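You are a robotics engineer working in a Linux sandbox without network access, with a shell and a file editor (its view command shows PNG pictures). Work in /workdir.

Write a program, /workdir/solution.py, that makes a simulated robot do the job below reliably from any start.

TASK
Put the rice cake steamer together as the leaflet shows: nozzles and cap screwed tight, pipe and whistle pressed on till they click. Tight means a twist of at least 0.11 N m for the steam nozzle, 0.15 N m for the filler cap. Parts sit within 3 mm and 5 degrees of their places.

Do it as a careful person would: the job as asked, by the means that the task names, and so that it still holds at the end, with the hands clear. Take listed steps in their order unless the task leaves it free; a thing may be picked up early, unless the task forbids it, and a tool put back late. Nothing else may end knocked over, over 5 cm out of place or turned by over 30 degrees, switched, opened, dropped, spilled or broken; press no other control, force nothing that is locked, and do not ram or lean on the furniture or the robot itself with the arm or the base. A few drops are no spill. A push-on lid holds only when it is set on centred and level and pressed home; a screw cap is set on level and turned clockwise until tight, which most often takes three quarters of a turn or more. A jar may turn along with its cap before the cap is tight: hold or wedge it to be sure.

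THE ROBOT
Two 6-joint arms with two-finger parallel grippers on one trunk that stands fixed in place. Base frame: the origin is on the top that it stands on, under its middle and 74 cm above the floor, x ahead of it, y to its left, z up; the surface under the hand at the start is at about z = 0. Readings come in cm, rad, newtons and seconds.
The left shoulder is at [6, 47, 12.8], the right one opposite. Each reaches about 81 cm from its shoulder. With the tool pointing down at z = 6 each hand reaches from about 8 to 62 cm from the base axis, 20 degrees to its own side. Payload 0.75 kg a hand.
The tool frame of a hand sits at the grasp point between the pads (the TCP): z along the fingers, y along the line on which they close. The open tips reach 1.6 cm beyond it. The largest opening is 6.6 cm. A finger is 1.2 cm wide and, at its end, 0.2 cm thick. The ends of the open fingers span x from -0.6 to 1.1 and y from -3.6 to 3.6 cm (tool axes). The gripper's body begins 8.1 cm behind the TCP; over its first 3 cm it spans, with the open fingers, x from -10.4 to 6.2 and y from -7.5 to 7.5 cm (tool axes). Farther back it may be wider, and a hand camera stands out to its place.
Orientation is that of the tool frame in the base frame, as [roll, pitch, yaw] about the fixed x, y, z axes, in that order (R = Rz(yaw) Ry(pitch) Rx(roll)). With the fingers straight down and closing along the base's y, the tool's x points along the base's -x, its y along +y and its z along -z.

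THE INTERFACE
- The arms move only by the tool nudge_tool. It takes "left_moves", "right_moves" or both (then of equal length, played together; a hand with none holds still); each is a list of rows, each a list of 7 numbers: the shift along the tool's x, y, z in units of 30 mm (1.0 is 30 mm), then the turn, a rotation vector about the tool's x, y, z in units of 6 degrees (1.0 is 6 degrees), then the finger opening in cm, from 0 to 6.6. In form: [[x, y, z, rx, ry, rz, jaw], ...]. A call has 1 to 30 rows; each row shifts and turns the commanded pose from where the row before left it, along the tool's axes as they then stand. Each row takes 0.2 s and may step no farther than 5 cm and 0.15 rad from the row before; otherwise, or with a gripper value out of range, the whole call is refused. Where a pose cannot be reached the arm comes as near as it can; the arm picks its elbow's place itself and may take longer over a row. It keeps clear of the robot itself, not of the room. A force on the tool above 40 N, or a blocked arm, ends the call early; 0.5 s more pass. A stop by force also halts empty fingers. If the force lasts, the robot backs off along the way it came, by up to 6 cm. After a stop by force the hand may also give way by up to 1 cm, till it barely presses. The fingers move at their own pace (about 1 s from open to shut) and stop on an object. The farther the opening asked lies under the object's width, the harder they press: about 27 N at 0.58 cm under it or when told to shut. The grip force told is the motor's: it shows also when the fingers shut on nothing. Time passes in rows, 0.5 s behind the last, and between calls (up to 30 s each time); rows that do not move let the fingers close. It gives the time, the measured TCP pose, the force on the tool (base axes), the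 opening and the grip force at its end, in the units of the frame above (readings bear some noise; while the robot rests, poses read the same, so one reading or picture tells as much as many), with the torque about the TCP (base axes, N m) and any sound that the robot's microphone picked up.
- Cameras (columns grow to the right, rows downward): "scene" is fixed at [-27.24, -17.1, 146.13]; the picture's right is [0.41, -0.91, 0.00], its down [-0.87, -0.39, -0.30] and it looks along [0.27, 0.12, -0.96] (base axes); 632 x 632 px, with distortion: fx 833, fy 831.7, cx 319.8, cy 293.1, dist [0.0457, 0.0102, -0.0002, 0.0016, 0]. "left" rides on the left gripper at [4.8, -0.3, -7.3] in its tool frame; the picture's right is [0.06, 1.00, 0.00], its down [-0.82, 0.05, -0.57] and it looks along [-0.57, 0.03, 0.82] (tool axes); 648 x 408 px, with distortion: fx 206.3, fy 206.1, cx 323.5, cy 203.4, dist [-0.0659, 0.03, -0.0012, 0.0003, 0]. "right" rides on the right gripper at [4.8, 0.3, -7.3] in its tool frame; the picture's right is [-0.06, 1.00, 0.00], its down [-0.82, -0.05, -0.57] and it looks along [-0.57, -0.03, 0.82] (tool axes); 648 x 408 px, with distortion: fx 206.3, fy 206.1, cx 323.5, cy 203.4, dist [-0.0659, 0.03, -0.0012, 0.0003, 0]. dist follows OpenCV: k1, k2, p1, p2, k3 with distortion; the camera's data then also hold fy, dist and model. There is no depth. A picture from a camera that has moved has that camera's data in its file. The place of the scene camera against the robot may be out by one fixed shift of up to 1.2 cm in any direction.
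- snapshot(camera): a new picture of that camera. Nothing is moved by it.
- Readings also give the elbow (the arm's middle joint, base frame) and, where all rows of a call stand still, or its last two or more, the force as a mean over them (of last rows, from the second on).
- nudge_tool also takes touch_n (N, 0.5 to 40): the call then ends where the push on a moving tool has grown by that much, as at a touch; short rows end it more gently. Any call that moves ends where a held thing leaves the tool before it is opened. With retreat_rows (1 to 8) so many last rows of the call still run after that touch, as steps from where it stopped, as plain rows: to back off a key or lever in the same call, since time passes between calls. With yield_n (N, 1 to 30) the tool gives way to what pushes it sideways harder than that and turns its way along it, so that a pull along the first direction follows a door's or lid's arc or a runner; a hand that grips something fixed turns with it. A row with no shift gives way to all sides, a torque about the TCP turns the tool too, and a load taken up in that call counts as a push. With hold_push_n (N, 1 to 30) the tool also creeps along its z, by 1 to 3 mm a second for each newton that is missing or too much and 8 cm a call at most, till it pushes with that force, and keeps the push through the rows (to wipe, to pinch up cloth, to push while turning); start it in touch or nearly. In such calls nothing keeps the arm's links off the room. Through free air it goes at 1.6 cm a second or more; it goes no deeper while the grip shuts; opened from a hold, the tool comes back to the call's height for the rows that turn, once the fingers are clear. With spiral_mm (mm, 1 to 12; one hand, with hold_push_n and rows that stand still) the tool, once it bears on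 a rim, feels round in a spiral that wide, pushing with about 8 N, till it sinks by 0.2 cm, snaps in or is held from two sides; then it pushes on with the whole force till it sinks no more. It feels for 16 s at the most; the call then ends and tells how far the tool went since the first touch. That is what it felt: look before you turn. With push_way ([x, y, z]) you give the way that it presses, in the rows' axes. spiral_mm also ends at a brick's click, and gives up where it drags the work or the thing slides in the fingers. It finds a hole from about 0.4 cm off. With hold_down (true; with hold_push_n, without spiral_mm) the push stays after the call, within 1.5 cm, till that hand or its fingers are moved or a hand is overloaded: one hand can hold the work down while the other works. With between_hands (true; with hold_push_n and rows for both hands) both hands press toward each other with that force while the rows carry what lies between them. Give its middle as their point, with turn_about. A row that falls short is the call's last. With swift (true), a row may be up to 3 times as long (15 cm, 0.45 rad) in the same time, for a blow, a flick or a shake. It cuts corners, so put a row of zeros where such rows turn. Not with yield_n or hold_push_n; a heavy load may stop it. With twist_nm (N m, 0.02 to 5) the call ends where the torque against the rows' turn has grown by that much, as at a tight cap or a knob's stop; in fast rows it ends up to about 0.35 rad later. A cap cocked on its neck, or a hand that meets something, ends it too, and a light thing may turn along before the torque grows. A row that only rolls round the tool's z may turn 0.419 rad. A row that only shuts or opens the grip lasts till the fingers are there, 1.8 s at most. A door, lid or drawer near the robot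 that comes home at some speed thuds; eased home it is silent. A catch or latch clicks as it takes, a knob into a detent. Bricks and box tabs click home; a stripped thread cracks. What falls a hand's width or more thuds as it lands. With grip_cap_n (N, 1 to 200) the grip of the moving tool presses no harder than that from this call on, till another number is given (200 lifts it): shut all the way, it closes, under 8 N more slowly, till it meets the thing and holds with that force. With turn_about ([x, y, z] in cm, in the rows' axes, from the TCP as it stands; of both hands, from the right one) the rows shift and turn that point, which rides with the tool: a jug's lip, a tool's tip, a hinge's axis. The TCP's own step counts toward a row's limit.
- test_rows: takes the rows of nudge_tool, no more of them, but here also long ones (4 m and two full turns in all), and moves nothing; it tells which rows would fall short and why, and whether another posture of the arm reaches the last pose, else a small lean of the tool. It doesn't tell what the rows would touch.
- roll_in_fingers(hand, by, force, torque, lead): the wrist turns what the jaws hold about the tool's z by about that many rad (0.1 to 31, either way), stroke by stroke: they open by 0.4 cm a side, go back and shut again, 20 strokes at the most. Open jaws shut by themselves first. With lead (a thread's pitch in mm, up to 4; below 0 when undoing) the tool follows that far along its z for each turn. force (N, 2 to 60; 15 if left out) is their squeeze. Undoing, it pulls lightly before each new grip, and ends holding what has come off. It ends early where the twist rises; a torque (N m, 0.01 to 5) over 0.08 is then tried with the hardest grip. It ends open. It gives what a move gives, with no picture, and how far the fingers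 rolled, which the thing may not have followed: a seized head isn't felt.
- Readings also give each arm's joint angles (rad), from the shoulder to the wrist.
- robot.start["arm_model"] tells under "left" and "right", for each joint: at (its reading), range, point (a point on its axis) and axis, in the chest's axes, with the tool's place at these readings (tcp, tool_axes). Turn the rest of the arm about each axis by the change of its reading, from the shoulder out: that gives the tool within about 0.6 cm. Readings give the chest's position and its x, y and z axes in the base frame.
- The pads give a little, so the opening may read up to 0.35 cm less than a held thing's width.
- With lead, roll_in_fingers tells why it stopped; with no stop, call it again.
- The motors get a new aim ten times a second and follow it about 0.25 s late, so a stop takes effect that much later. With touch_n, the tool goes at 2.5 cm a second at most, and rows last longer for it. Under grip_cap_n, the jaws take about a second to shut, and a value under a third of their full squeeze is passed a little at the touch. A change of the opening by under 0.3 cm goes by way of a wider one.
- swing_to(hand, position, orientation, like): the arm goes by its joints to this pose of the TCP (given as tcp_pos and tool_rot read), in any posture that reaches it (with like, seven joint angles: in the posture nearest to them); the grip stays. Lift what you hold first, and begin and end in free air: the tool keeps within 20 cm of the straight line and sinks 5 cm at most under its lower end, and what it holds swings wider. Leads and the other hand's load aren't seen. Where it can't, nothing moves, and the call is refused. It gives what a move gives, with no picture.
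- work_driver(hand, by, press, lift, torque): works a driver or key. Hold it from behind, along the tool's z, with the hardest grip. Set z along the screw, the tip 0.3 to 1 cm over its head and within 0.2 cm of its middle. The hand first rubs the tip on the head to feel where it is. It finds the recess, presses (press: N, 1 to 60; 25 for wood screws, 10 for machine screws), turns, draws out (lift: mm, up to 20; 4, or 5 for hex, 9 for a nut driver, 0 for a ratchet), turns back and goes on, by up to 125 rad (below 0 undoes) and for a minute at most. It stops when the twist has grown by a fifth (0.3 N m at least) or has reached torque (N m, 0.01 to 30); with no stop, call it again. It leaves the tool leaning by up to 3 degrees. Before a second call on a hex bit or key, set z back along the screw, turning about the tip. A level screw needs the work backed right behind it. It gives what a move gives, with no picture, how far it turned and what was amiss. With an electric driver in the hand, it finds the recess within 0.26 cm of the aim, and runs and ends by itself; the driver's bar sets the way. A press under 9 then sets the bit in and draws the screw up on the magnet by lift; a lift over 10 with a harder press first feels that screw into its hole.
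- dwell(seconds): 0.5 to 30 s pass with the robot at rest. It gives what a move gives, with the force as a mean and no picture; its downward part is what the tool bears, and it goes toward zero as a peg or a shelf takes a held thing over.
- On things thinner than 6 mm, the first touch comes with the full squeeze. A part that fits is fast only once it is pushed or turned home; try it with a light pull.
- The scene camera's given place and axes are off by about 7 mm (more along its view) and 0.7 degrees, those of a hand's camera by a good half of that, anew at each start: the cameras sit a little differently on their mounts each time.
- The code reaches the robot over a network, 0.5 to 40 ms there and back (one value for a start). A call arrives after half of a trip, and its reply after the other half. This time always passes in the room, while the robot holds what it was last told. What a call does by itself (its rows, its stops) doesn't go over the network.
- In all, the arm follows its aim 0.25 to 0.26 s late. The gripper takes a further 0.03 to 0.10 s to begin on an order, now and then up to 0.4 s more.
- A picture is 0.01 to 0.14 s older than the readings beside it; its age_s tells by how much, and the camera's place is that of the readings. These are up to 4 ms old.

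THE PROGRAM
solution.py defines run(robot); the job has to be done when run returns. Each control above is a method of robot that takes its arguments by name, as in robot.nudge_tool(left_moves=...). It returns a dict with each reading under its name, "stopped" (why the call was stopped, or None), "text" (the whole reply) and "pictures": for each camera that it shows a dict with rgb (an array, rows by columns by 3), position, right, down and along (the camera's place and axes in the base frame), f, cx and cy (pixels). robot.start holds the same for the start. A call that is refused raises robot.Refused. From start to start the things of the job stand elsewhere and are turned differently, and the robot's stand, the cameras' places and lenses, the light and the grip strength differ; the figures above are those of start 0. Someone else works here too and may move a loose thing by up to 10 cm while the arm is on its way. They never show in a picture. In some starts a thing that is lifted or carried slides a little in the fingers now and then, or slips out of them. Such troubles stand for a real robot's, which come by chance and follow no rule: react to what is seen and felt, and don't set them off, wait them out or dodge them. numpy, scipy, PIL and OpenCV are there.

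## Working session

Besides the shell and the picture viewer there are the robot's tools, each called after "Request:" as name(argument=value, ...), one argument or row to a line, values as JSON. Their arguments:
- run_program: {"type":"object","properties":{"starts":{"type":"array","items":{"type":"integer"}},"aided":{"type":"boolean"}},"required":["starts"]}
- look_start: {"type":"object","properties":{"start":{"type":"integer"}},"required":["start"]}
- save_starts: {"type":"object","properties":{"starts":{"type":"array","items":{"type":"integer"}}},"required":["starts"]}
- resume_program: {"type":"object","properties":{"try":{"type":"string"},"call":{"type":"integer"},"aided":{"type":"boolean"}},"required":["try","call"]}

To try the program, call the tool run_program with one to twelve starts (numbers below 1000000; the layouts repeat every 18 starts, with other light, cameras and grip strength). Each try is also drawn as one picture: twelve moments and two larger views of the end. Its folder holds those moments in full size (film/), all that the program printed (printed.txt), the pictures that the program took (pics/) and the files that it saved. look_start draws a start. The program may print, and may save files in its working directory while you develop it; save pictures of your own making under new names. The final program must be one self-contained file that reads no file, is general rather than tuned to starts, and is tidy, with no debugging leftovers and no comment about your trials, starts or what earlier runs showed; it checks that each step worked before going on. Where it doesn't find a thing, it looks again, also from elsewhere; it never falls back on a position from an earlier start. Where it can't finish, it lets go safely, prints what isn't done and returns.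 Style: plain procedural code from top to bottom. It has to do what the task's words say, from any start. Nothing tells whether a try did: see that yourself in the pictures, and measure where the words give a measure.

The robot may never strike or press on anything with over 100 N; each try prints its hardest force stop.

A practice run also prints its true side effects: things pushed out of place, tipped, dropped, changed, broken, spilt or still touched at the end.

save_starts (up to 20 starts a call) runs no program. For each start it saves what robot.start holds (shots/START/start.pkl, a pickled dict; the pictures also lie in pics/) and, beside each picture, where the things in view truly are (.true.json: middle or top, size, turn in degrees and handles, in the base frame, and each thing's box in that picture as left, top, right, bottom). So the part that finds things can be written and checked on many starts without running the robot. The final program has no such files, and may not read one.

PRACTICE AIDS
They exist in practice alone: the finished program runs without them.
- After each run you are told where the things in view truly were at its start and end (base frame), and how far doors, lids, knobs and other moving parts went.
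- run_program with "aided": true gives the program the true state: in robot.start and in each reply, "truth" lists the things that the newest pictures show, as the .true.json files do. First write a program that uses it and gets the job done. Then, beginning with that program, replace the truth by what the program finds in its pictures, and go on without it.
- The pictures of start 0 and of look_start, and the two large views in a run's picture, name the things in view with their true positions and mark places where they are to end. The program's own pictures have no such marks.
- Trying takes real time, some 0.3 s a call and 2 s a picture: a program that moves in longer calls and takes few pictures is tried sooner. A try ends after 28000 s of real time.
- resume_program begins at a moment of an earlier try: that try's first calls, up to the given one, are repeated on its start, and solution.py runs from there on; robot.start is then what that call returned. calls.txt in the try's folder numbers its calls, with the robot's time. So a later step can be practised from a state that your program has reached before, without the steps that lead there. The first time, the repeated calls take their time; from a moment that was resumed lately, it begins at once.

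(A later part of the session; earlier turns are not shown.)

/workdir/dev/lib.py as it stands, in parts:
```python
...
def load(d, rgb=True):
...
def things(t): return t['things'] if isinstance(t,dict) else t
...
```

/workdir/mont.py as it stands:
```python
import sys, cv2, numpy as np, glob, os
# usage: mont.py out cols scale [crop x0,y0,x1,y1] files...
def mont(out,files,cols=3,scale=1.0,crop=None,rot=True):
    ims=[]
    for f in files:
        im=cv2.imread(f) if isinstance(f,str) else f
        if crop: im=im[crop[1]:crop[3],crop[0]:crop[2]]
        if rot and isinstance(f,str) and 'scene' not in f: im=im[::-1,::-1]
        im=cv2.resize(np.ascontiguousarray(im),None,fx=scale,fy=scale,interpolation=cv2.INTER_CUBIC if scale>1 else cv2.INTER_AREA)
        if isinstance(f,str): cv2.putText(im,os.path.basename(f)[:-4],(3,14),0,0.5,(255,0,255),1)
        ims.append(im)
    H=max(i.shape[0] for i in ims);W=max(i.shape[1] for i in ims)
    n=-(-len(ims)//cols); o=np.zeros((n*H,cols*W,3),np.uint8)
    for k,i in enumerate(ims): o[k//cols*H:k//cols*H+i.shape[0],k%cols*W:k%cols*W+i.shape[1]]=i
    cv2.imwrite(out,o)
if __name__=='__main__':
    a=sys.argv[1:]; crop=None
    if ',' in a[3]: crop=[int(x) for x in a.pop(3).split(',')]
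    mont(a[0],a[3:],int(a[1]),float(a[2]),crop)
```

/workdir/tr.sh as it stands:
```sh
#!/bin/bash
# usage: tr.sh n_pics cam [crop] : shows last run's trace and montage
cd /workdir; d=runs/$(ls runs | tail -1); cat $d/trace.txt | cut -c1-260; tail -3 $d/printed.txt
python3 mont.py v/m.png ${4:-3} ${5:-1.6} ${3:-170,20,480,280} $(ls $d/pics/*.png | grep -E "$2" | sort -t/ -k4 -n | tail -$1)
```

```bash
cd /workdir; ./tr.sh 5 'right|left' 170,20,480,280 5 1; cat > tt.py <<'E'
from dev.lib import *
log,sh=load(sorted(os.listdir('runs'))[-1],False)
for e in log:
    if e['call']=='snapshot': print(e['n'],[(t['centre'],t['yaw'],t['tilt']) for t in things(e['r']['truth']) if sys.argv[1] in t['name'] and t['centre'][2]>8],end='; ')
E
python3 tt.py cap
```

```text
 118 9.9 [4.01 6.59 9.86]  F [-0.1  1.2 -3.5] T [-0.26 -0.08  0.  ] w 3.62 
 119 9.5 [3.99 6.57 9.59]  F [-1.3  1.7 -2.8] T [-0.22 -0.18  0.03] w 3.62 
 120 9.2 [4.01 6.56 9.43]  F [-0.1 -0.6  2. ] T [-0.02  0.05 -0.02] w 3.59 
 121 9.0 [4.01 6.55 9.41]  F [-0.8  1.5 14. ] T [ 0.19 -0.13 -0.01] w 3.59 
 122   grip [-0.01  0.01 -0.  ] [-0.8  0.2  0. ] [ 0.06 -0.03  2.22] q 0.56 free 0.60
 122 == mark capdown
 123 turn 34 lag 0.5 [4.02 6.59 9.38]  F [ 2.2 -3.2  8.1] T [0.15 0.26 0.05] w 3.59 
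 124 turn 68 lag 0.3 [4.04 6.61 9.35]  F [ 0.3 -1.3  9.8] T [0.3  0.26 0.05] w 3.65 
 125 turn 102 lag 0.3 [4.05 6.58 9.32]  F [-0.6 -2.6 12.9] T [0.3  0.18 0.02] w 3.65 
 126 turn 136 lag 0.4 [4.06 6.57 9.29]  F [-1.   3.2  6.6] T [-0.16  0.08  0.07] w 3.60 
 127   grip [-0.04 -0.03 -0.05] [ 1.2  0.4 -0. ] [ 0.02 -0.06  2.17] q 0.55 free 0.60
 132 turn 170 lag 0.3 [3.9  6.67 9.51]  F [-0.6  0.   8.7] T [0.15 0.21 0.04] w 3.71 
 133 turn 204 lag 0.4 [3.92 6.71 9.48]  F [-1.2  1.9  8.9] T [0.03 0.07 0.03] w 3.71 
 134 turn 238 lag 0.5 [3.96 6.73 9.45]  F [-1.9  3.   8.7] T [-0.06  0.07  0.08] w 3.70 
 135 turn 272 lag 0.7 [4.01 6.73 9.42]  F [-2.1  4.8  7.4] T [0.02 0.08 0.06] w 3.70 
 136   grip [0.03 0.01 0.09] [0.2 0.3 0. ] [ 0.05 -0.05  2.26] q 0.56 free 0.62
 141 turn 306 lag 0.4 [3.91 6.59 9.44]  F [-2.1  2.8  1.4] T [-0.26  0.14  0.08] w 3.70 
 142 turn 339 lag 0.5 [3.89 6.64 9.41]  F [-2.5  4.3  6.2] T [-0.16 -0.02  0.04] w 3.68 
 143 turn 373 lag 0.5 [3.9  6.71 9.36]  F [-3.1  3.1  7.7] T [-0.1   0.06  0.02] w 3.68 
 144 turn 407 lag 0.6 [3.92 6.78 9.28]  F [-0.4  1.4 11.1] T [0.21 0.13 0.07] w 3.68 
 145   grip [0.08 0.01 0.06] [ 0.2 -0.6 -0. ] [ 0.14 -0.04  2.32] q 0.59 free 0.63
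 150 turn 441 lag 0.1 [3.95 6.66 9.33]  F [-2.8  6.1  4.1] T [-0.17 -0.04  0.06] w 3.69 
 151 turn 475 lag 0.4 [3.95 6.69 9.3 ]  F [-2.8  2.8 10.2] T [-0.04  0.12  0.07] w 3.69 
 152 turn 510 lag 0.2 [3.97 6.69 9.27]  F [-4.3  9.   8.7] T [-0.13  0.03  0.1 ] w 3.69 
 153 turn 543 lag 0.4 [4.07 6.68 9.24]  F [-2.8  5.7  6.7] T [0.22 0.07 0.04] w 3.65 
 154   grip [-0.05 -0.01  0.06] [-0.3  0.4  0. ] [ 0.08 -0.05  2.38] q 0.57 free 0.62
 159 turn 578 lag 0.2 [3.92 6.52 9.1 ]  F [-2.3  2.4  3.5] T [-0.21 -0.11  0.01] w 3.73 
 160 turn 612 lag 0.4 [3.87 6.6  9.06]  F [-1.8 -1.4 11.8] T [0.24 0.08 0.07] w 3.73 
 161 turn 646 lag 0.3 [3.87 6.69 9.02]  F [-3.2  6.5  6.6] T [-0.11 -0.01  0.07] w 3.73 
 162 turn 680 lag 0.1 [3.91 6.75 8.96]  F [-3.4  8.5  9.1] T [-0.04  0.    0.06] w 3.73 
 163   grip [ 0.09  0.01 -0.06] [0.2 0.3 0. ] [ 0.17 -0.04  2.32] q 0.60 free 0.65
 168 turn 714 lag 0.4 [4.   6.64 9.08]  F [-1.4  3.9  3.1] T [-0.29  0.23  0.06] w 3.67 
 169 turn 748 lag 0.6 [3.99 6.66 9.06]  F [-1.8  3.1  8.3] T [-0.08  0.    0.05] w 3.63 
 170 turn 782 lag 0.4 [3.99 6.7  9.02]  F [-3.1  7.   6.9] T [-0.08  0.04  0.06] w 3.63 
 171 turn 816 lag 0.4 [4.02 6.7  8.99]  F [-3.6  7.1 12. ] T [0.01 0.01 0.09] w 3.63 
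 172   grip [ 0.01  0.   -0.02] [ 0.2 -0.6 -0. ] [ 0.18 -0.04  2.31] q 0.59 free 0.64
 177 turn 850 lag 0.1 [3.99 6.61 9.08]  F [-2.5  4.8  3.5] T [-0.27 -0.2   0.03] w 3.76 
 178 turn 884 lag 0.6 [3.99 6.65 9.04]  F [-4.   8.1  4.3] T [-0.26 -0.05  0.13] w 3.76 
 179 turn 918 lag 0.1 [4.01 6.65 8.99]  F [-3.   3.1 12.4] T [0.28 0.07 0.05] w 3.76 
 180 turn 952 lag 0.2 [4.07 6.66 8.96]  F [-3.   4.5 10.1] T [0.18 0.07 0.03] w 3.75 
 181   grip [-0.04 -0.01  0.02] [-0.1  0.4  0. ] [ 0.14 -0.05  2.33] q 0.58 free 0.67
 186 turn 987 lag 0.0 [3.95 6.48 8.91]  F [-2.   3.8  3.4] T [-0.29 -0.13  0.06] w 3.69 
 187 turn 1021 lag 0.2 [3.86 6.54 8.87]  F [-1.4  0.3  9.9] T [0.11 0.04 0.04] w 3.69 
 188 turn 1055 lag 0.1 [3.82 6.67 8.76]  F [-4.5  6.8  4.9] T [-0.08  0.05  0.02] w 3.65 
 189 turn 1088 lag 1.0 [3.95 6.72 8.64]  F [-2.8  5.7  7.2] T [0.17 0.15 0.27] w 3.64 
 190   grip [ 0.08  0.02 -0.13] [ 0.4 -0.6 -0. ] [ 0.22 -0.03  2.2 ] q 0.55 free 0.63
122 [([20.0, 9.6, 10.5], 91.0, 0)]; 127 [([19.9, 9.6, 10.4], -45.0, 0)]; 136 [([19.9, 9.6, 10.3], 179.0, 0)]; 145 [([19.9, 9.6, 10.3], 45.0, 0)]; 154 [([19.9, 9.6, 10.2], -94.0, 0)]; 163 [([19.9, 9.6, 10.1], 127.0, 0)]; 172 [([19.9, 9.6, 10.0], -8.0, 0)]; 181 [([19.9, 9.6, 10.0], -146.0, 0)]; 190 [([20.0, 9.6, 9.9], 85.0, 0)]; 198 [([19.9, 9.6, 9.9], 85.0, 0)]; 
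```

```bash
cd /workdir; ls; wc -l src/*.py dev/*.py; cat src/a_base.py
```

```text
build.py
dev
mont.py
pics
runs
shots
solution.py
src
start0
t1.py
t10.py
t11.py
t12.py
t13.py
t14.py
t15.py
t16.py
t2.py
t20.py
t21.py
t22.py
t23.py
t3.py
t4.py
t5.py
t6.py
t7.py
t8.py
t9.py
tr.sh
tt.py
v
  142 src/a_base.py
  191 src/b_vision.py
  115 src/c_calib.py
  195 src/d_motion.py
  154 src/e_steps.py
   35 dev/base.py
   16 dev/e1.py
   12 dev/e2.py
   28 dev/e3.py
   41 dev/e4.py
   17 dev/e5.py
   51 dev/kin.py
   53 dev/lib.py
   26 dev/logwrap.py
   21 dev/off.py
   64 dev/vis.py
   40 dev/wrap.py
   50 dev/x.py
   10 dev/x1.py
   19 dev/x2.py
   33 dev/x3.py
 1313 total
"""Assembles the rice cake steamer in the order of its leaflet. Lengths are in cm."""
import cv2
import numpy as np
from scipy.optimize import least_squares
from scipy.spatial.transform import Rotation

# Every part is a solid of revolution. wall: (radius, height) from the foot up; rims: the corners of
# the wall that show as a crease; tint: middle and spread of log(R/G) and log(G/B) in white light.
BRASS, STEEL = (0.25, 1.0, 0.2, 0.6), (0.0, 0.03, 0.13, 0.2)
SHAPES = {
    "ring": dict(wall=[(1.9, 0), (1.9, 0.5)], bore=1.34, rims=[1], tint=(0.95, 0.2, 0.4, 0.25)),
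    "cap": dict(wall=[(1.87, 0), (1.87, 2.0)], bore=0, rims=[1], tint=STEEL),
    "nozzle": dict(wall=[(1.96, 0), (1.96, 1.15), (1.45, 1.151), (1.45, 2.2), (1.22, 2.6)], bore=0, rims=[1, 4],
                   tint=BRASS),
    "pipe": dict(wall=[(0.65, 0), (0.65, 6.5)], bore=0.42, rims=[1], tint=(0.55, 0.6, 0.25, 0.35)),
    "whistle": dict(wall=[(1.08, 0), (1.08, 2.15), (0.5, 2.7)], bore=0, rims=[1], tint=STEEL),
    "mould": dict(wall=[(2.04, 0), (2.04, 7.0)], bore=1.5, rims=[1], tint=(0.2, 0.55, 0.15, 0.3)),
    "lid": dict(wall=[(1.4, 0), (1.4, 0.799), (2.09, 0.8), (2.09, 1.08), (0.86, 1.6), (0.86, 2.9), (0.68, 3.1)],
                bore=0, rims=[3], tint=(0.48, 0.33, 0.22, 0.22)),
    "neck": dict(wall=[(1.31, 0), (1.31, 1.38), (1.05, 1.74)], bore=1.04, rims=[], tint=STEEL),
    "stud": dict(wall=[(0.49, 0), (0.49, 0.78), (0.39, 0.95)], bore=0, rims=[], tint=BRASS),
    "spigot": dict(wall=[(0.38, 0), (0.38, 1.1), (0.3, 1.3)], bore=0, rims=[], tint=BRASS),
}
MAT, DECK = 0.8, 8.42  # heights of the mats and of the boiler's top
STUDS = [(-3.41, y) for y in (9.9, 3.3, -3.3, -9.9)]  # in the boiler's frame: x away from the robot
NECK, SPIGOT = (4.0, 6.6), (4.0, -6.6)
JOINTS = [0, 1, 3, 4, 5, 6]
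STIFFNESS = np.array([43, 265, 227, 10.4, 37, 10.4])  # of the joints, N m a radian

inv, norm = np.linalg.inv, np.linalg.norm
arms = {}
world = {}


# ---------------------------------------------------------------- geometry

def turn(vector):
    return cv2.Rodrigues(np.asarray(vector, float))[0]


def turn_of(R):
    return Rotation.from_matrix(R).as_rotvec()


def frame(position, R=np.eye(3)):
    T = np.eye(4)
    T[:3, :3], T[:3, 3] = R, position
    return T


def apply(T, points):
    return np.asarray(points) @ T[:3, :3].T + T[:3, 3]


def squared(columns):
    """The rotation matrix nearest to three rounded axes."""
    u, _, vt = np.linalg.svd(np.array(columns).T)
    return u @ vt


def pointing(yaw, lean=0):
    """Fingers down, the camera looking towards yaw, and the tips swung that way by lean (degrees)."""
    return turn([0, 0, np.radians(yaw)]) @ turn([0, -np.radians(lean), 0]) @ np.diag([-1.0, 1.0, -1.0])


def height(kind):
    return SHAPES[kind]["wall"][-1][1]


def radius(kind):
    return max(r for r, _ in SHAPES[kind]["wall"])


# ---------------------------------------------------------------- kinematics

def forward(arm, q):
    """Tool pose of the nominal arm, with each joint's axis and a point on it."""
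    T, axes, points = np.eye(4), [], []
    for axis, point, angle in zip(arm["axes"], arm["points"], q - arm["at"]):
        axes.append(T[:3, :3] @ axis)
        points.append(apply(T, point))
        R = turn(axis * angle)
        T = T @ frame(point - R @ point, R)
    return T @ arm["tool"], np.array(axes), np.array(points)


def inverse(arm, goal, q):
    for _ in range(40):
        T, axes, points = forward(arm, q)
        error = np.r_[goal[:3, 3] - T[:3, 3], 20 * turn_of(goal[:3, :3] @ T[:3, :3].T)]
        if abs(error).max() < 1e-4:
            break
        J = np.c_[np.cross(axes, T[:3, 3] - points), 20 * axes].T
        q = q + np.clip(np.linalg.solve(J.T @ J + 0.01 * np.eye(6), J.T @ error), -0.3, 0.3)
    return q


def true_tool(arm, q):
    """arm['errors'] holds six joint offsets, the shift of the base, and the camera's shift and turn."""
    return arm["base"] @ frame(arm["errors"][6:9]) @ forward(arm, q + arm["errors"][:6])[0]


def true_mount(arm):
    return arm["mount"] @ frame(arm["errors"][9:12], turn(arm["errors"][12:]))


def joints_for(arm, pose, near):
    offsets = arm["errors"][:6]
    return inverse(arm, frame(-arm["errors"][6:9]) @ inv(arm["base"]) @ pose, near + offsets) - offsets


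def note(reply):
    """Takes the readings of a reply over."""
    for hand, arm in arms.items():
        R = Rotation.from_euler("xyz", reply[hand + "_tool_rot"]).as_matrix()
        arm["read"] = frame(reply[hand + "_tcp_pos"], R)
        arm["q"] = inverse(arm, arm["read"], np.array(reply[hand + "_joint angles"])[JOINTS])
        arm["width"] = reply[hand + "_grip_width"]
    return reply


def camera_pose(picture):
    return frame(picture["position"], squared([picture["right"], picture["down"], picture["along"]]))


def set_up(robot):
    world.update(robot=robot, boiler=None, parts=[],
                 fittings=[dict(kind="stud", at=np.r_[place, DECK]) for place in STUDS]
                 + [dict(kind="neck", at=np.r_[NECK, DECK]), dict(kind="spigot", at=np.r_[SPIGOT, DECK])])
    chest = np.array(robot.start["chest position"]) * [0, 0, 1]
    for hand, side in (("right", -1), ("left", 1)):
        model = robot.start["arm_model"][hand]
        axes = np.array(model["axis"])[JOINTS]
        arms[hand] = dict(hand=hand, side=side, axes=axes / norm(axes, axis=1)[:, None],
                          points=np.array(model["point"])[JOINTS] + chest, at=np.array(model["at"])[JOINTS],
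                          range=np.array(model["range"])[JOINTS],
                          tool=frame(model["tcp"] + chest, squared(model["tool_axes"])),
                          errors=np.zeros(15), base=np.eye(4), white=np.ones(3), bias=np.zeros(6), jaw=6.6, held=None)
    note(robot.start)
    for hand, arm in arms.items():
        arm["aim"] = arm["read"]
        arm["mount"] = inv(arm["read"]) @ camera_pose(robot.start["pictures"][hand])
```

```bash
cd /workdir; cat src/b_vision.py src/c_calib.py
```

```text
# ---------------------------------------------------------------- seeing

def pixels(view, points):
    X = apply(view["to_camera"], points)
    depth = np.maximum(X[..., 2], 0.5)
    x, y = np.clip(X[..., 0] / depth, -3, 3), np.clip(X[..., 1] / depth, -3, 3)
    k1, k2, p1, p2, k3 = view["dist"]
    r2 = x * x + y * y
    gain = 1 + r2 * (k1 + r2 * (k2 + r2 * k3))
    return np.stack([view["f"] * (x * gain + 2 * p1 * x * y + p2 * (r2 + 2 * x * x)) + view["cx"],
                     view["fy"] * (y * gain + p1 * (r2 + 2 * y * y) + 2 * p2 * x * y) + view["cy"]], -1)


def sample(image, uv, how=cv2.INTER_LINEAR):
    count = uv.size // 2
    grid = np.resize(uv.astype(np.float32), (count // 256 + 1, 256, 2))
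    values = cv2.remap(image, grid, None, how).reshape(-1, *image.shape[2:])
    return values[:count].reshape(*uv.shape[:-1], *image.shape[2:])


def circle(r, z, count):
    angle = np.linspace(0, 2 * np.pi, count, endpoint=False)
    return np.c_[r * np.cos(angle), r * np.sin(angle), np.full(count, z)]


def finger(side, width):
    """Corners of one finger in the tool frame."""
    layers = [(1.55, -0.15, 0.9, 0.15), (-3, -0.9, 1.9, 1.85), (-6, -1.5, 2.4, 3.4)]
    return np.array([[x, side * (width / 2 + out), z] for z, back, front, thick in layers
                     for x in (back, front) for out in (0, thick)])


def blot(view, points, mask):
    hull = cv2.convexHull(pixels(view, points).astype(np.int32))
    cv2.fillConvexPoly(mask, hull, 0)
    cv2.polylines(mask, [hull], True, 0, 7)


def develop(arm, view):
    """Gives a picture its calibrated pose, colour layers and the mask of what the fingers leave free."""
    view["tool"] = true_tool(arm, view["q"])
    view["eye"] = view["tool"] @ true_mount(arm)
    view["to_camera"] = inv(view["eye"])
    R, G, B = cv2.split(view["rgb"] / arm["white"].astype(np.float32))
    view["layers"] = np.dstack([(R + G + B) / 5, (R - G) * 1.2, (R + G) / 2 - B])
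    view["tint"] = np.dstack([np.log((R + 6) / (G + 6)), np.log((G + 6) / (B + 6)), view["rgb"].max(2) > 250])
    view["free"] = np.zeros(R.shape, np.uint8)
    view["free"][3:-3, 3:-3] = 1
    for side in (-1, 1):
        blot(view, apply(view["tool"], finger(side, view["width"])), view["free"])
    return view


def look(arm):
    view = dict(world["robot"].snapshot(camera=arm["hand"])["pictures"][arm["hand"]])
    view.update(q=inverse(arm, camera_pose(view) @ inv(arm["mount"]), arm["q"]), width=arm["width"])
    return develop(arm, view)


def outline(kind, eye):
    """Points and tangents of the edges of a part that show from eye, all in the part's frame."""
    shape = SHAPES[kind]
    wall, bore, top = np.array(shape["wall"]), shape["bore"], height(kind)
    rims = [(r, z, k in shape["rims"]) for k, (r, z) in enumerate(wall)] + [(bore, top, True)] * (bore > 0)
    points, tangents, creases = [], [], []
    for r, z, crease in rims:
        points.append(circle(r, z, int(14 + 24 * r)))
        tangents.append(np.cross([0, 0, 1 / r], points[-1]))
        creases += [crease] * len(points[-1])
    for (r0, z0), (r1, z1) in zip(wall, wall[1:]):
        cosine = (r0 + (r1 - r0) / (z1 - z0) * (eye[2] - z0)) / (norm(eye[:2]) + 1e-6)
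        if z1 - z0 > 0.25 and abs(cosine) < 1:
            count = int(1 + 4 * (z1 - z0))
            for angle in np.arctan2(eye[1], eye[0]) + np.arccos(cosine) * np.array([1, -1]):
                A, B = (np.array([r * np.cos(angle), r * np.sin(angle), z]) for r, z in ((r0, z0), (r1, z1)))
                points.append(A + (np.arange(count)[:, None] + 0.5) / count * (B - A))
                tangents.append(np.tile((B - A) / norm(B - A), (count, 1)))
                creases += [False] * count
    points, tangents = np.vstack(points), np.vstack(tangents)
    sight = (points - eye) / norm(points - eye, axis=1)[:, None]
    steps = np.geomspace(0.06, 7, 22)
    X = points[:, None] + np.r_[-steps, steps][:, None] * sight[:, None]
    r, z = np.hypot(X[..., 0], X[..., 1]), X[..., 2]
    solid = (z > 0.005) & (z < top - 0.005) & (r < np.interp(z, wall[:, 1], wall[:, 0]) - 0.005) & (r > bore * 1.01)
    shows = ~solid[:, :22].any(1) & (~solid[:, 22:].any(1) | creases)
    return points[shows], tangents[shows]


def contour(view, kind, pose):
    """The outline of a part at pose: its points in the part's frame, their pixels and normals."""
    points, tangents = outline(kind, apply(inv(pose), view["eye"][:3, 3]))
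    uv = pixels(view, apply(pose, points))
    along = pixels(view, apply(pose, points + 0.02 * tangents)) - uv
    return points, uv, along[:, ::-1] * [1, -1] / (norm(along, axis=1)[:, None] + 1e-9)


def tinted(view, kind, pose, shifts):
    """The share of a part's body that has its colour, for each shift of the pose."""
    shape = SHAPES[kind]
    wall = np.array(shape["wall"])
    body = np.vstack([circle(0.6 * np.interp(z, wall[:, 1], wall[:, 0]) + 0.4 * shape["bore"], z, 8)
                      for z in np.array([0.2, 0.55, 0.9]) * height(kind)])
    uv = pixels(view, apply(pose, body) + shifts[:, None])
    tint, free = sample(view["tint"], uv), sample(view["free"], uv)
    off = (((tint[..., :2] - shape["tint"][:2]) / shape["tint"][2:]) ** 2).sum(-1)
    return (np.maximum(1 / (1 + off ** 2), 0.4 * tint[..., 2]) * free).sum(1) / np.maximum(free.sum(1), 10)


def nearest_edges(view, uv, normals, reach):
    """Distance along each normal to the likeliest edge, and that edge's strength."""
    steps = np.arange(-reach - 1, reach + 1.01, 0.25)
    line = uv[:, None] + steps[:, None] * normals[:, None]
    along = normals[:, None, ::-1] * [1, -1]
    profile = sum(sample(view["layers"], line + k * along, cv2.INTER_CUBIC) for k in (-0.8, 0, 0.8)) / 3
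    slope, steps = norm(profile[:, 6:] - profile[:, :-6], axis=2), steps[4:-4]
    before, here, after = slope[:, :-2], slope[:, 1:-1], slope[:, 2:]
    merit = ((here >= after) & (here > before)) * np.sqrt(here) * np.exp(-0.5 * (steps / reach) ** 2)
    best = np.arange(len(uv)), merit.argmax(1)
    shift = 0.125 * (before - after) / np.minimum(before - 2 * here + after, -1e-6)
    return steps[best[1]] + np.clip(shift[best], -0.2, 0.2), here[best] * (merit[best] > 0)


def fit(view, kind, pose, slack, reaches=(2.5, 1.5, 1.25)):
    """Moves a part's pose onto the edges in the picture. slack: how far it may shift and turn along and
    about its own axes. Returns the pose, the share of its free outline that met an edge, and the free share."""
    middle = frame([0, 0, height(kind) / 2])
    first, change = pose @ middle, np.zeros(6)
    for reach in reaches:
        points, uv, normals = contour(view, kind, pose)
        free = sample(view["free"], uv, cv2.INTER_NEAREST) > 0
        if free.sum() < 12:
            return pose, 0, 0
        points, uv, normals = points[free], uv[free], normals[free]
        gaps, strength = nearest_edges(view, uv, normals, reach)
        nudged = [pose @ middle @ frame(d[:3], turn(d[3:])) @ inv(middle) for d in 1e-3 * np.eye(6)]
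        J = np.array([((pixels(view, apply(T, points)) - uv) * normals).sum(1) for T in nudged]).T * 1e3 * slack
        step = np.zeros(6)
        for _ in range(4):
            miss = gaps - J @ step
            weight = strength / (strength + 15) / (1 + (2 * miss / reach) ** 2)
            step = np.linalg.solve((J.T * weight) @ J + np.eye(6), (J.T * weight) @ gaps - change)
        change += step
        pose = first @ frame((change * slack)[:3], turn((change * slack)[3:])) @ inv(middle)
    return pose, np.mean(strength / (strength + 6) / (1 + (miss / 0.8) ** 2)), free.mean()


def best_shift(view, kind, pose, shifts):
    """Of the given shifts, the one that lays a part's colour and outline best on the picture."""
    colour = tinted(view, kind, pose, shifts)
    if colour.max() < 0.3:
        return None
    shifts, colour = shifts[colour >= 0.3], colour[colour >= 0.3]
    points, _, normals = contour(view, kind, pose)
    thin = 1 + len(points) // 60
    uv, normals = pixels(view, apply(pose, points[::thin]) + shifts[:, None]), 1.3 * normals[::thin]
    across, along = (norm(sample(view["layers"], uv + d) - sample(view["layers"], uv - d), axis=2)
                     for d in (normals, normals[:, ::-1] * [1, -1]))
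    free = sample(view["free"], uv, cv2.INTER_NEAREST)
    edge = (free * (across - along) / (across + along + 15)).sum(1) / np.maximum(free.sum(1), 0.7 * len(normals))
    return shifts[np.argmax(edge * np.sqrt(colour))] if edge.max() > 0.15 else None


def grid(span, step):
    ticks = np.arange(-np.floor(span / step), span / step + 1e-6) * step
    return np.array([[x, y, 0] for x in ticks for y in ticks])


def locate(view, kind, near, span=1.5):
    """Foot and quality of an upright part within span of a place, or None."""
    shift = best_shift(view, kind, frame(near), grid(span, norm(near - view["eye"][:3, 3]) / view["f"] * 1.6))
    if shift is None:
        return None
    pose, quality, free = fit(view, kind, frame(near + shift), np.array([1, 1, 0, 0, 0, 0]))
    colour = tinted(view, kind, pose, np.zeros((1, 3)))[0]
    return (pose[:3, 3], quality, free, colour) if quality > 0.3 and free > 0.6 and colour > 0.3 else None


def detect(view, kind, z, span=24):
    """Feet of all upright parts of a kind that stand at height z in the picture, the clearest first."""
    tiles = grid(span, 3) + np.r_[view["eye"][:2, 3], z]
    tiles = tiles[norm(tiles - view["eye"][:3, 3], axis=1) < 36]
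    tiles = tiles[sample(view["free"], pixels(view, tiles + [0, 0, height(kind) / 2]), cv2.INTER_NEAREST) > 0]
    tiles = tiles[tinted(view, kind, np.eye(4), (tiles[:, None] + grid(1.5, 0.5)).reshape(-1, 3))
                  .reshape(len(tiles), -1).max(1) > 0.25] if len(tiles) else tiles
    found = []
    for hit in sorted(filter(None, (locate(view, kind, tile, 1.6) for tile in tiles)), key=lambda hit: -hit[1]):
        if all(norm(hit[0] - other[0]) > 1.6 * radius(kind) for other in found):
            found.append(hit)
    return found


# ---------------------------------------------------------------- finding the boiler, calibrating

def planar(x, y, angle):
    return frame([x, y, 0], turn([0, 0, angle]))


def match_boiler(view, stretch):
    """Finds the pattern of the boiler's fittings anywhere in a picture whose scale may be out by stretch.
    Returns the boiler's pose and the pairs of fitting and seen foot, or None."""
    fittings = world["fittings"]
    seen = {}
    for fitting in fittings:
        key = fitting["kind"], round(fitting["at"][2], 1)
        seen[key] = seen.get(key) or detect(view, *key)[:9]
    pairs = [(k, *hit[:2]) for k, f in enumerate(fittings) for hit in seen[f["kind"], round(f["at"][2], 1)]]
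    index, quality = np.array([p[0] for p in pairs]), np.array([p[2] for p in pairs])
    model = np.array([complex(*fittings[k]["at"][:2]) for k in index])
    found = np.array([complex(*p[1][:2]) for p in pairs])
    best = (0, None)
    for i, j in zip(*np.nonzero(index[:, None] < index)):
        factor = (found[j] - found[i]) / (model[j] - model[i])
        if abs(abs(factor) - 1) < stretch and abs(np.angle(factor)) < 0.9:
            origin = found[i] - factor * model[i]
            merit = quality * np.maximum(1 - (abs(origin + factor * model - found) / (0.3 + 4 * stretch)) ** 2, 0)
            chosen = [np.argmax(merit * (index == k)) for k in set(index[merit > 0])]
            if len(chosen) >= 3 and np.ptp(model[chosen].real) > 1 and merit[chosen].sum() > max(best[0], 1.5):
                best = merit[chosen].sum(), (planar(origin.real, origin.imag, np.angle(factor)),
                                             [(fittings[index[n]], pairs[n][1]) for n in chosen])
    return best[1]


def sighting(view, thing, foot):
    return view, thing, pixels(view, foot + [0, 0, height(thing["kind"]) / 2])


def adjust(arm, sightings, parts):
    """Fits the arm's errors, the boiler's pose and the places of the parts to all sightings at once.
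    Returns what is left over, in pixels."""
    spread = np.r_[np.radians([1, 3, 3, 3, 3, 3]), 0.7, 0.4, 0.12, 0.4, 0.4, 0.4, np.radians([0.5, 0.5, 0.5])]
    views = list({id(view): view for view, _, _ in sightings}.values())

    def misses(x):
        arm["errors"], world["boiler"] = x[:15] * spread, planar(*x[15:18])
        for part, place in zip(parts, x[18:].reshape(-1, 2)):
            part["foot"] = np.r_[place, part["foot"][2]]
        for view in views:
            view["to_camera"] = inv(true_tool(arm, view["q"]) @ true_mount(arm))
        return np.ravel([sighting(view, thing, foot_of(thing))[2] - uv for view, thing, uv in sightings])

    B = world["boiler"]
    x = np.concatenate([arm["errors"] / spread, B[:2, 3], [np.arctan2(B[1, 0], B[0, 0])]]
                       + [part["foot"][:2] for part in parts])
    for scale in (5, 1.5, 0.6):
        weight = 1 / np.sqrt(1 + (misses(x) / scale) ** 2) if scale < 5 else 1
        x = least_squares(lambda x: np.r_[misses(x) * weight, 0.3 * x[:15]], x, loss="soft_l1", ftol=1e-3).x
    left = norm(misses(x).reshape(-1, 2), axis=1)
    for view in views:
        develop(arm, view)
    return left


def foot_of(thing):
    return apply(world["boiler"], thing["at"]) if "at" in thing else thing["foot"]


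def gather(views, stock):
    """The parts that several pictures agree on; stock names each kind and how many there are."""
    clusters = []
    for kind in stock:
        for view in views:
            for foot, quality, *_ in detect(view, kind, MAT + 0.8 * (kind == "ring")):
                same = [c for c in clusters if c["kind"] == kind and norm(c["foot"] - foot) < 1.0]
                if same:
                    same[0]["merit"] += quality ** 3
                else:
                    clusters.append(dict(kind=kind, foot=foot, merit=quality ** 3))
    parts = []
    for cluster in sorted(clusters, key=lambda c: -c["merit"]):
        if (cluster["merit"] > 0.2 and sum(p["kind"] == cluster["kind"] for p in parts) < stock[cluster["kind"]]
                and all(norm((p["foot"] - cluster["foot"])[:2]) > 2 for p in parts)):
            parts.append(cluster)
    return parts


def sight_all(views, things):
    return [sighting(view, thing, hit[0]) for view in views for thing in things
            if norm(foot_of(thing) - view["eye"][:3, 3]) < 36
            for hit in [locate(view, thing["kind"], foot_of(thing), 0.6)] if hit and hit[1] > 0.42 and hit[2] > 0.85]


def solve_survey(arm, mat_views, boiler_views, stock):
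    """Calibrates an arm from its survey pictures. Returns the loose parts, or None if they disagree."""
    views = mat_views + boiler_views
    colours = np.vstack([view["rgb"][:160:4, ::4].reshape(-1, 3) for view in views]).astype(float)
    colours = colours[(colours.min(1) > np.percentile(colours.min(1), 60)) & (colours.max(1) < 245)]
    arm["white"] = np.median(colours / colours[:, 1:2], axis=0)
    matches = [(view, match_boiler(develop(arm, view), 0.15)) for view in boiler_views]
    matches = [(view, *match) for view, match in matches if match]
    if len(matches) < 3:
        return None
    middle = np.median([pose[:2, 3] for _, pose, _ in matches], axis=0)
    matches = sorted((m for m in matches if norm(m[1][:2, 3] - middle) < 5), key=lambda m: -len(m[2]))
    if len(matches) < 3:
        return None
    world["boiler"] = matches[0][1]
    adjust(arm, [sighting(view, *pair) for view, _, pairs in matches for pair in pairs], [])
    parts = gather([develop(arm, view) for view in mat_views], stock)
    for _ in range(2):
        sightings = sight_all([develop(arm, view) for view in views], world["fittings"] + parts)
        parts = [part for part in parts if any(thing is part for _, thing, _ in sightings)]
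        left = adjust(arm, sightings, parts)
    arm["left"] = left
    return parts if np.sum(left < 1) > 25 else None
```

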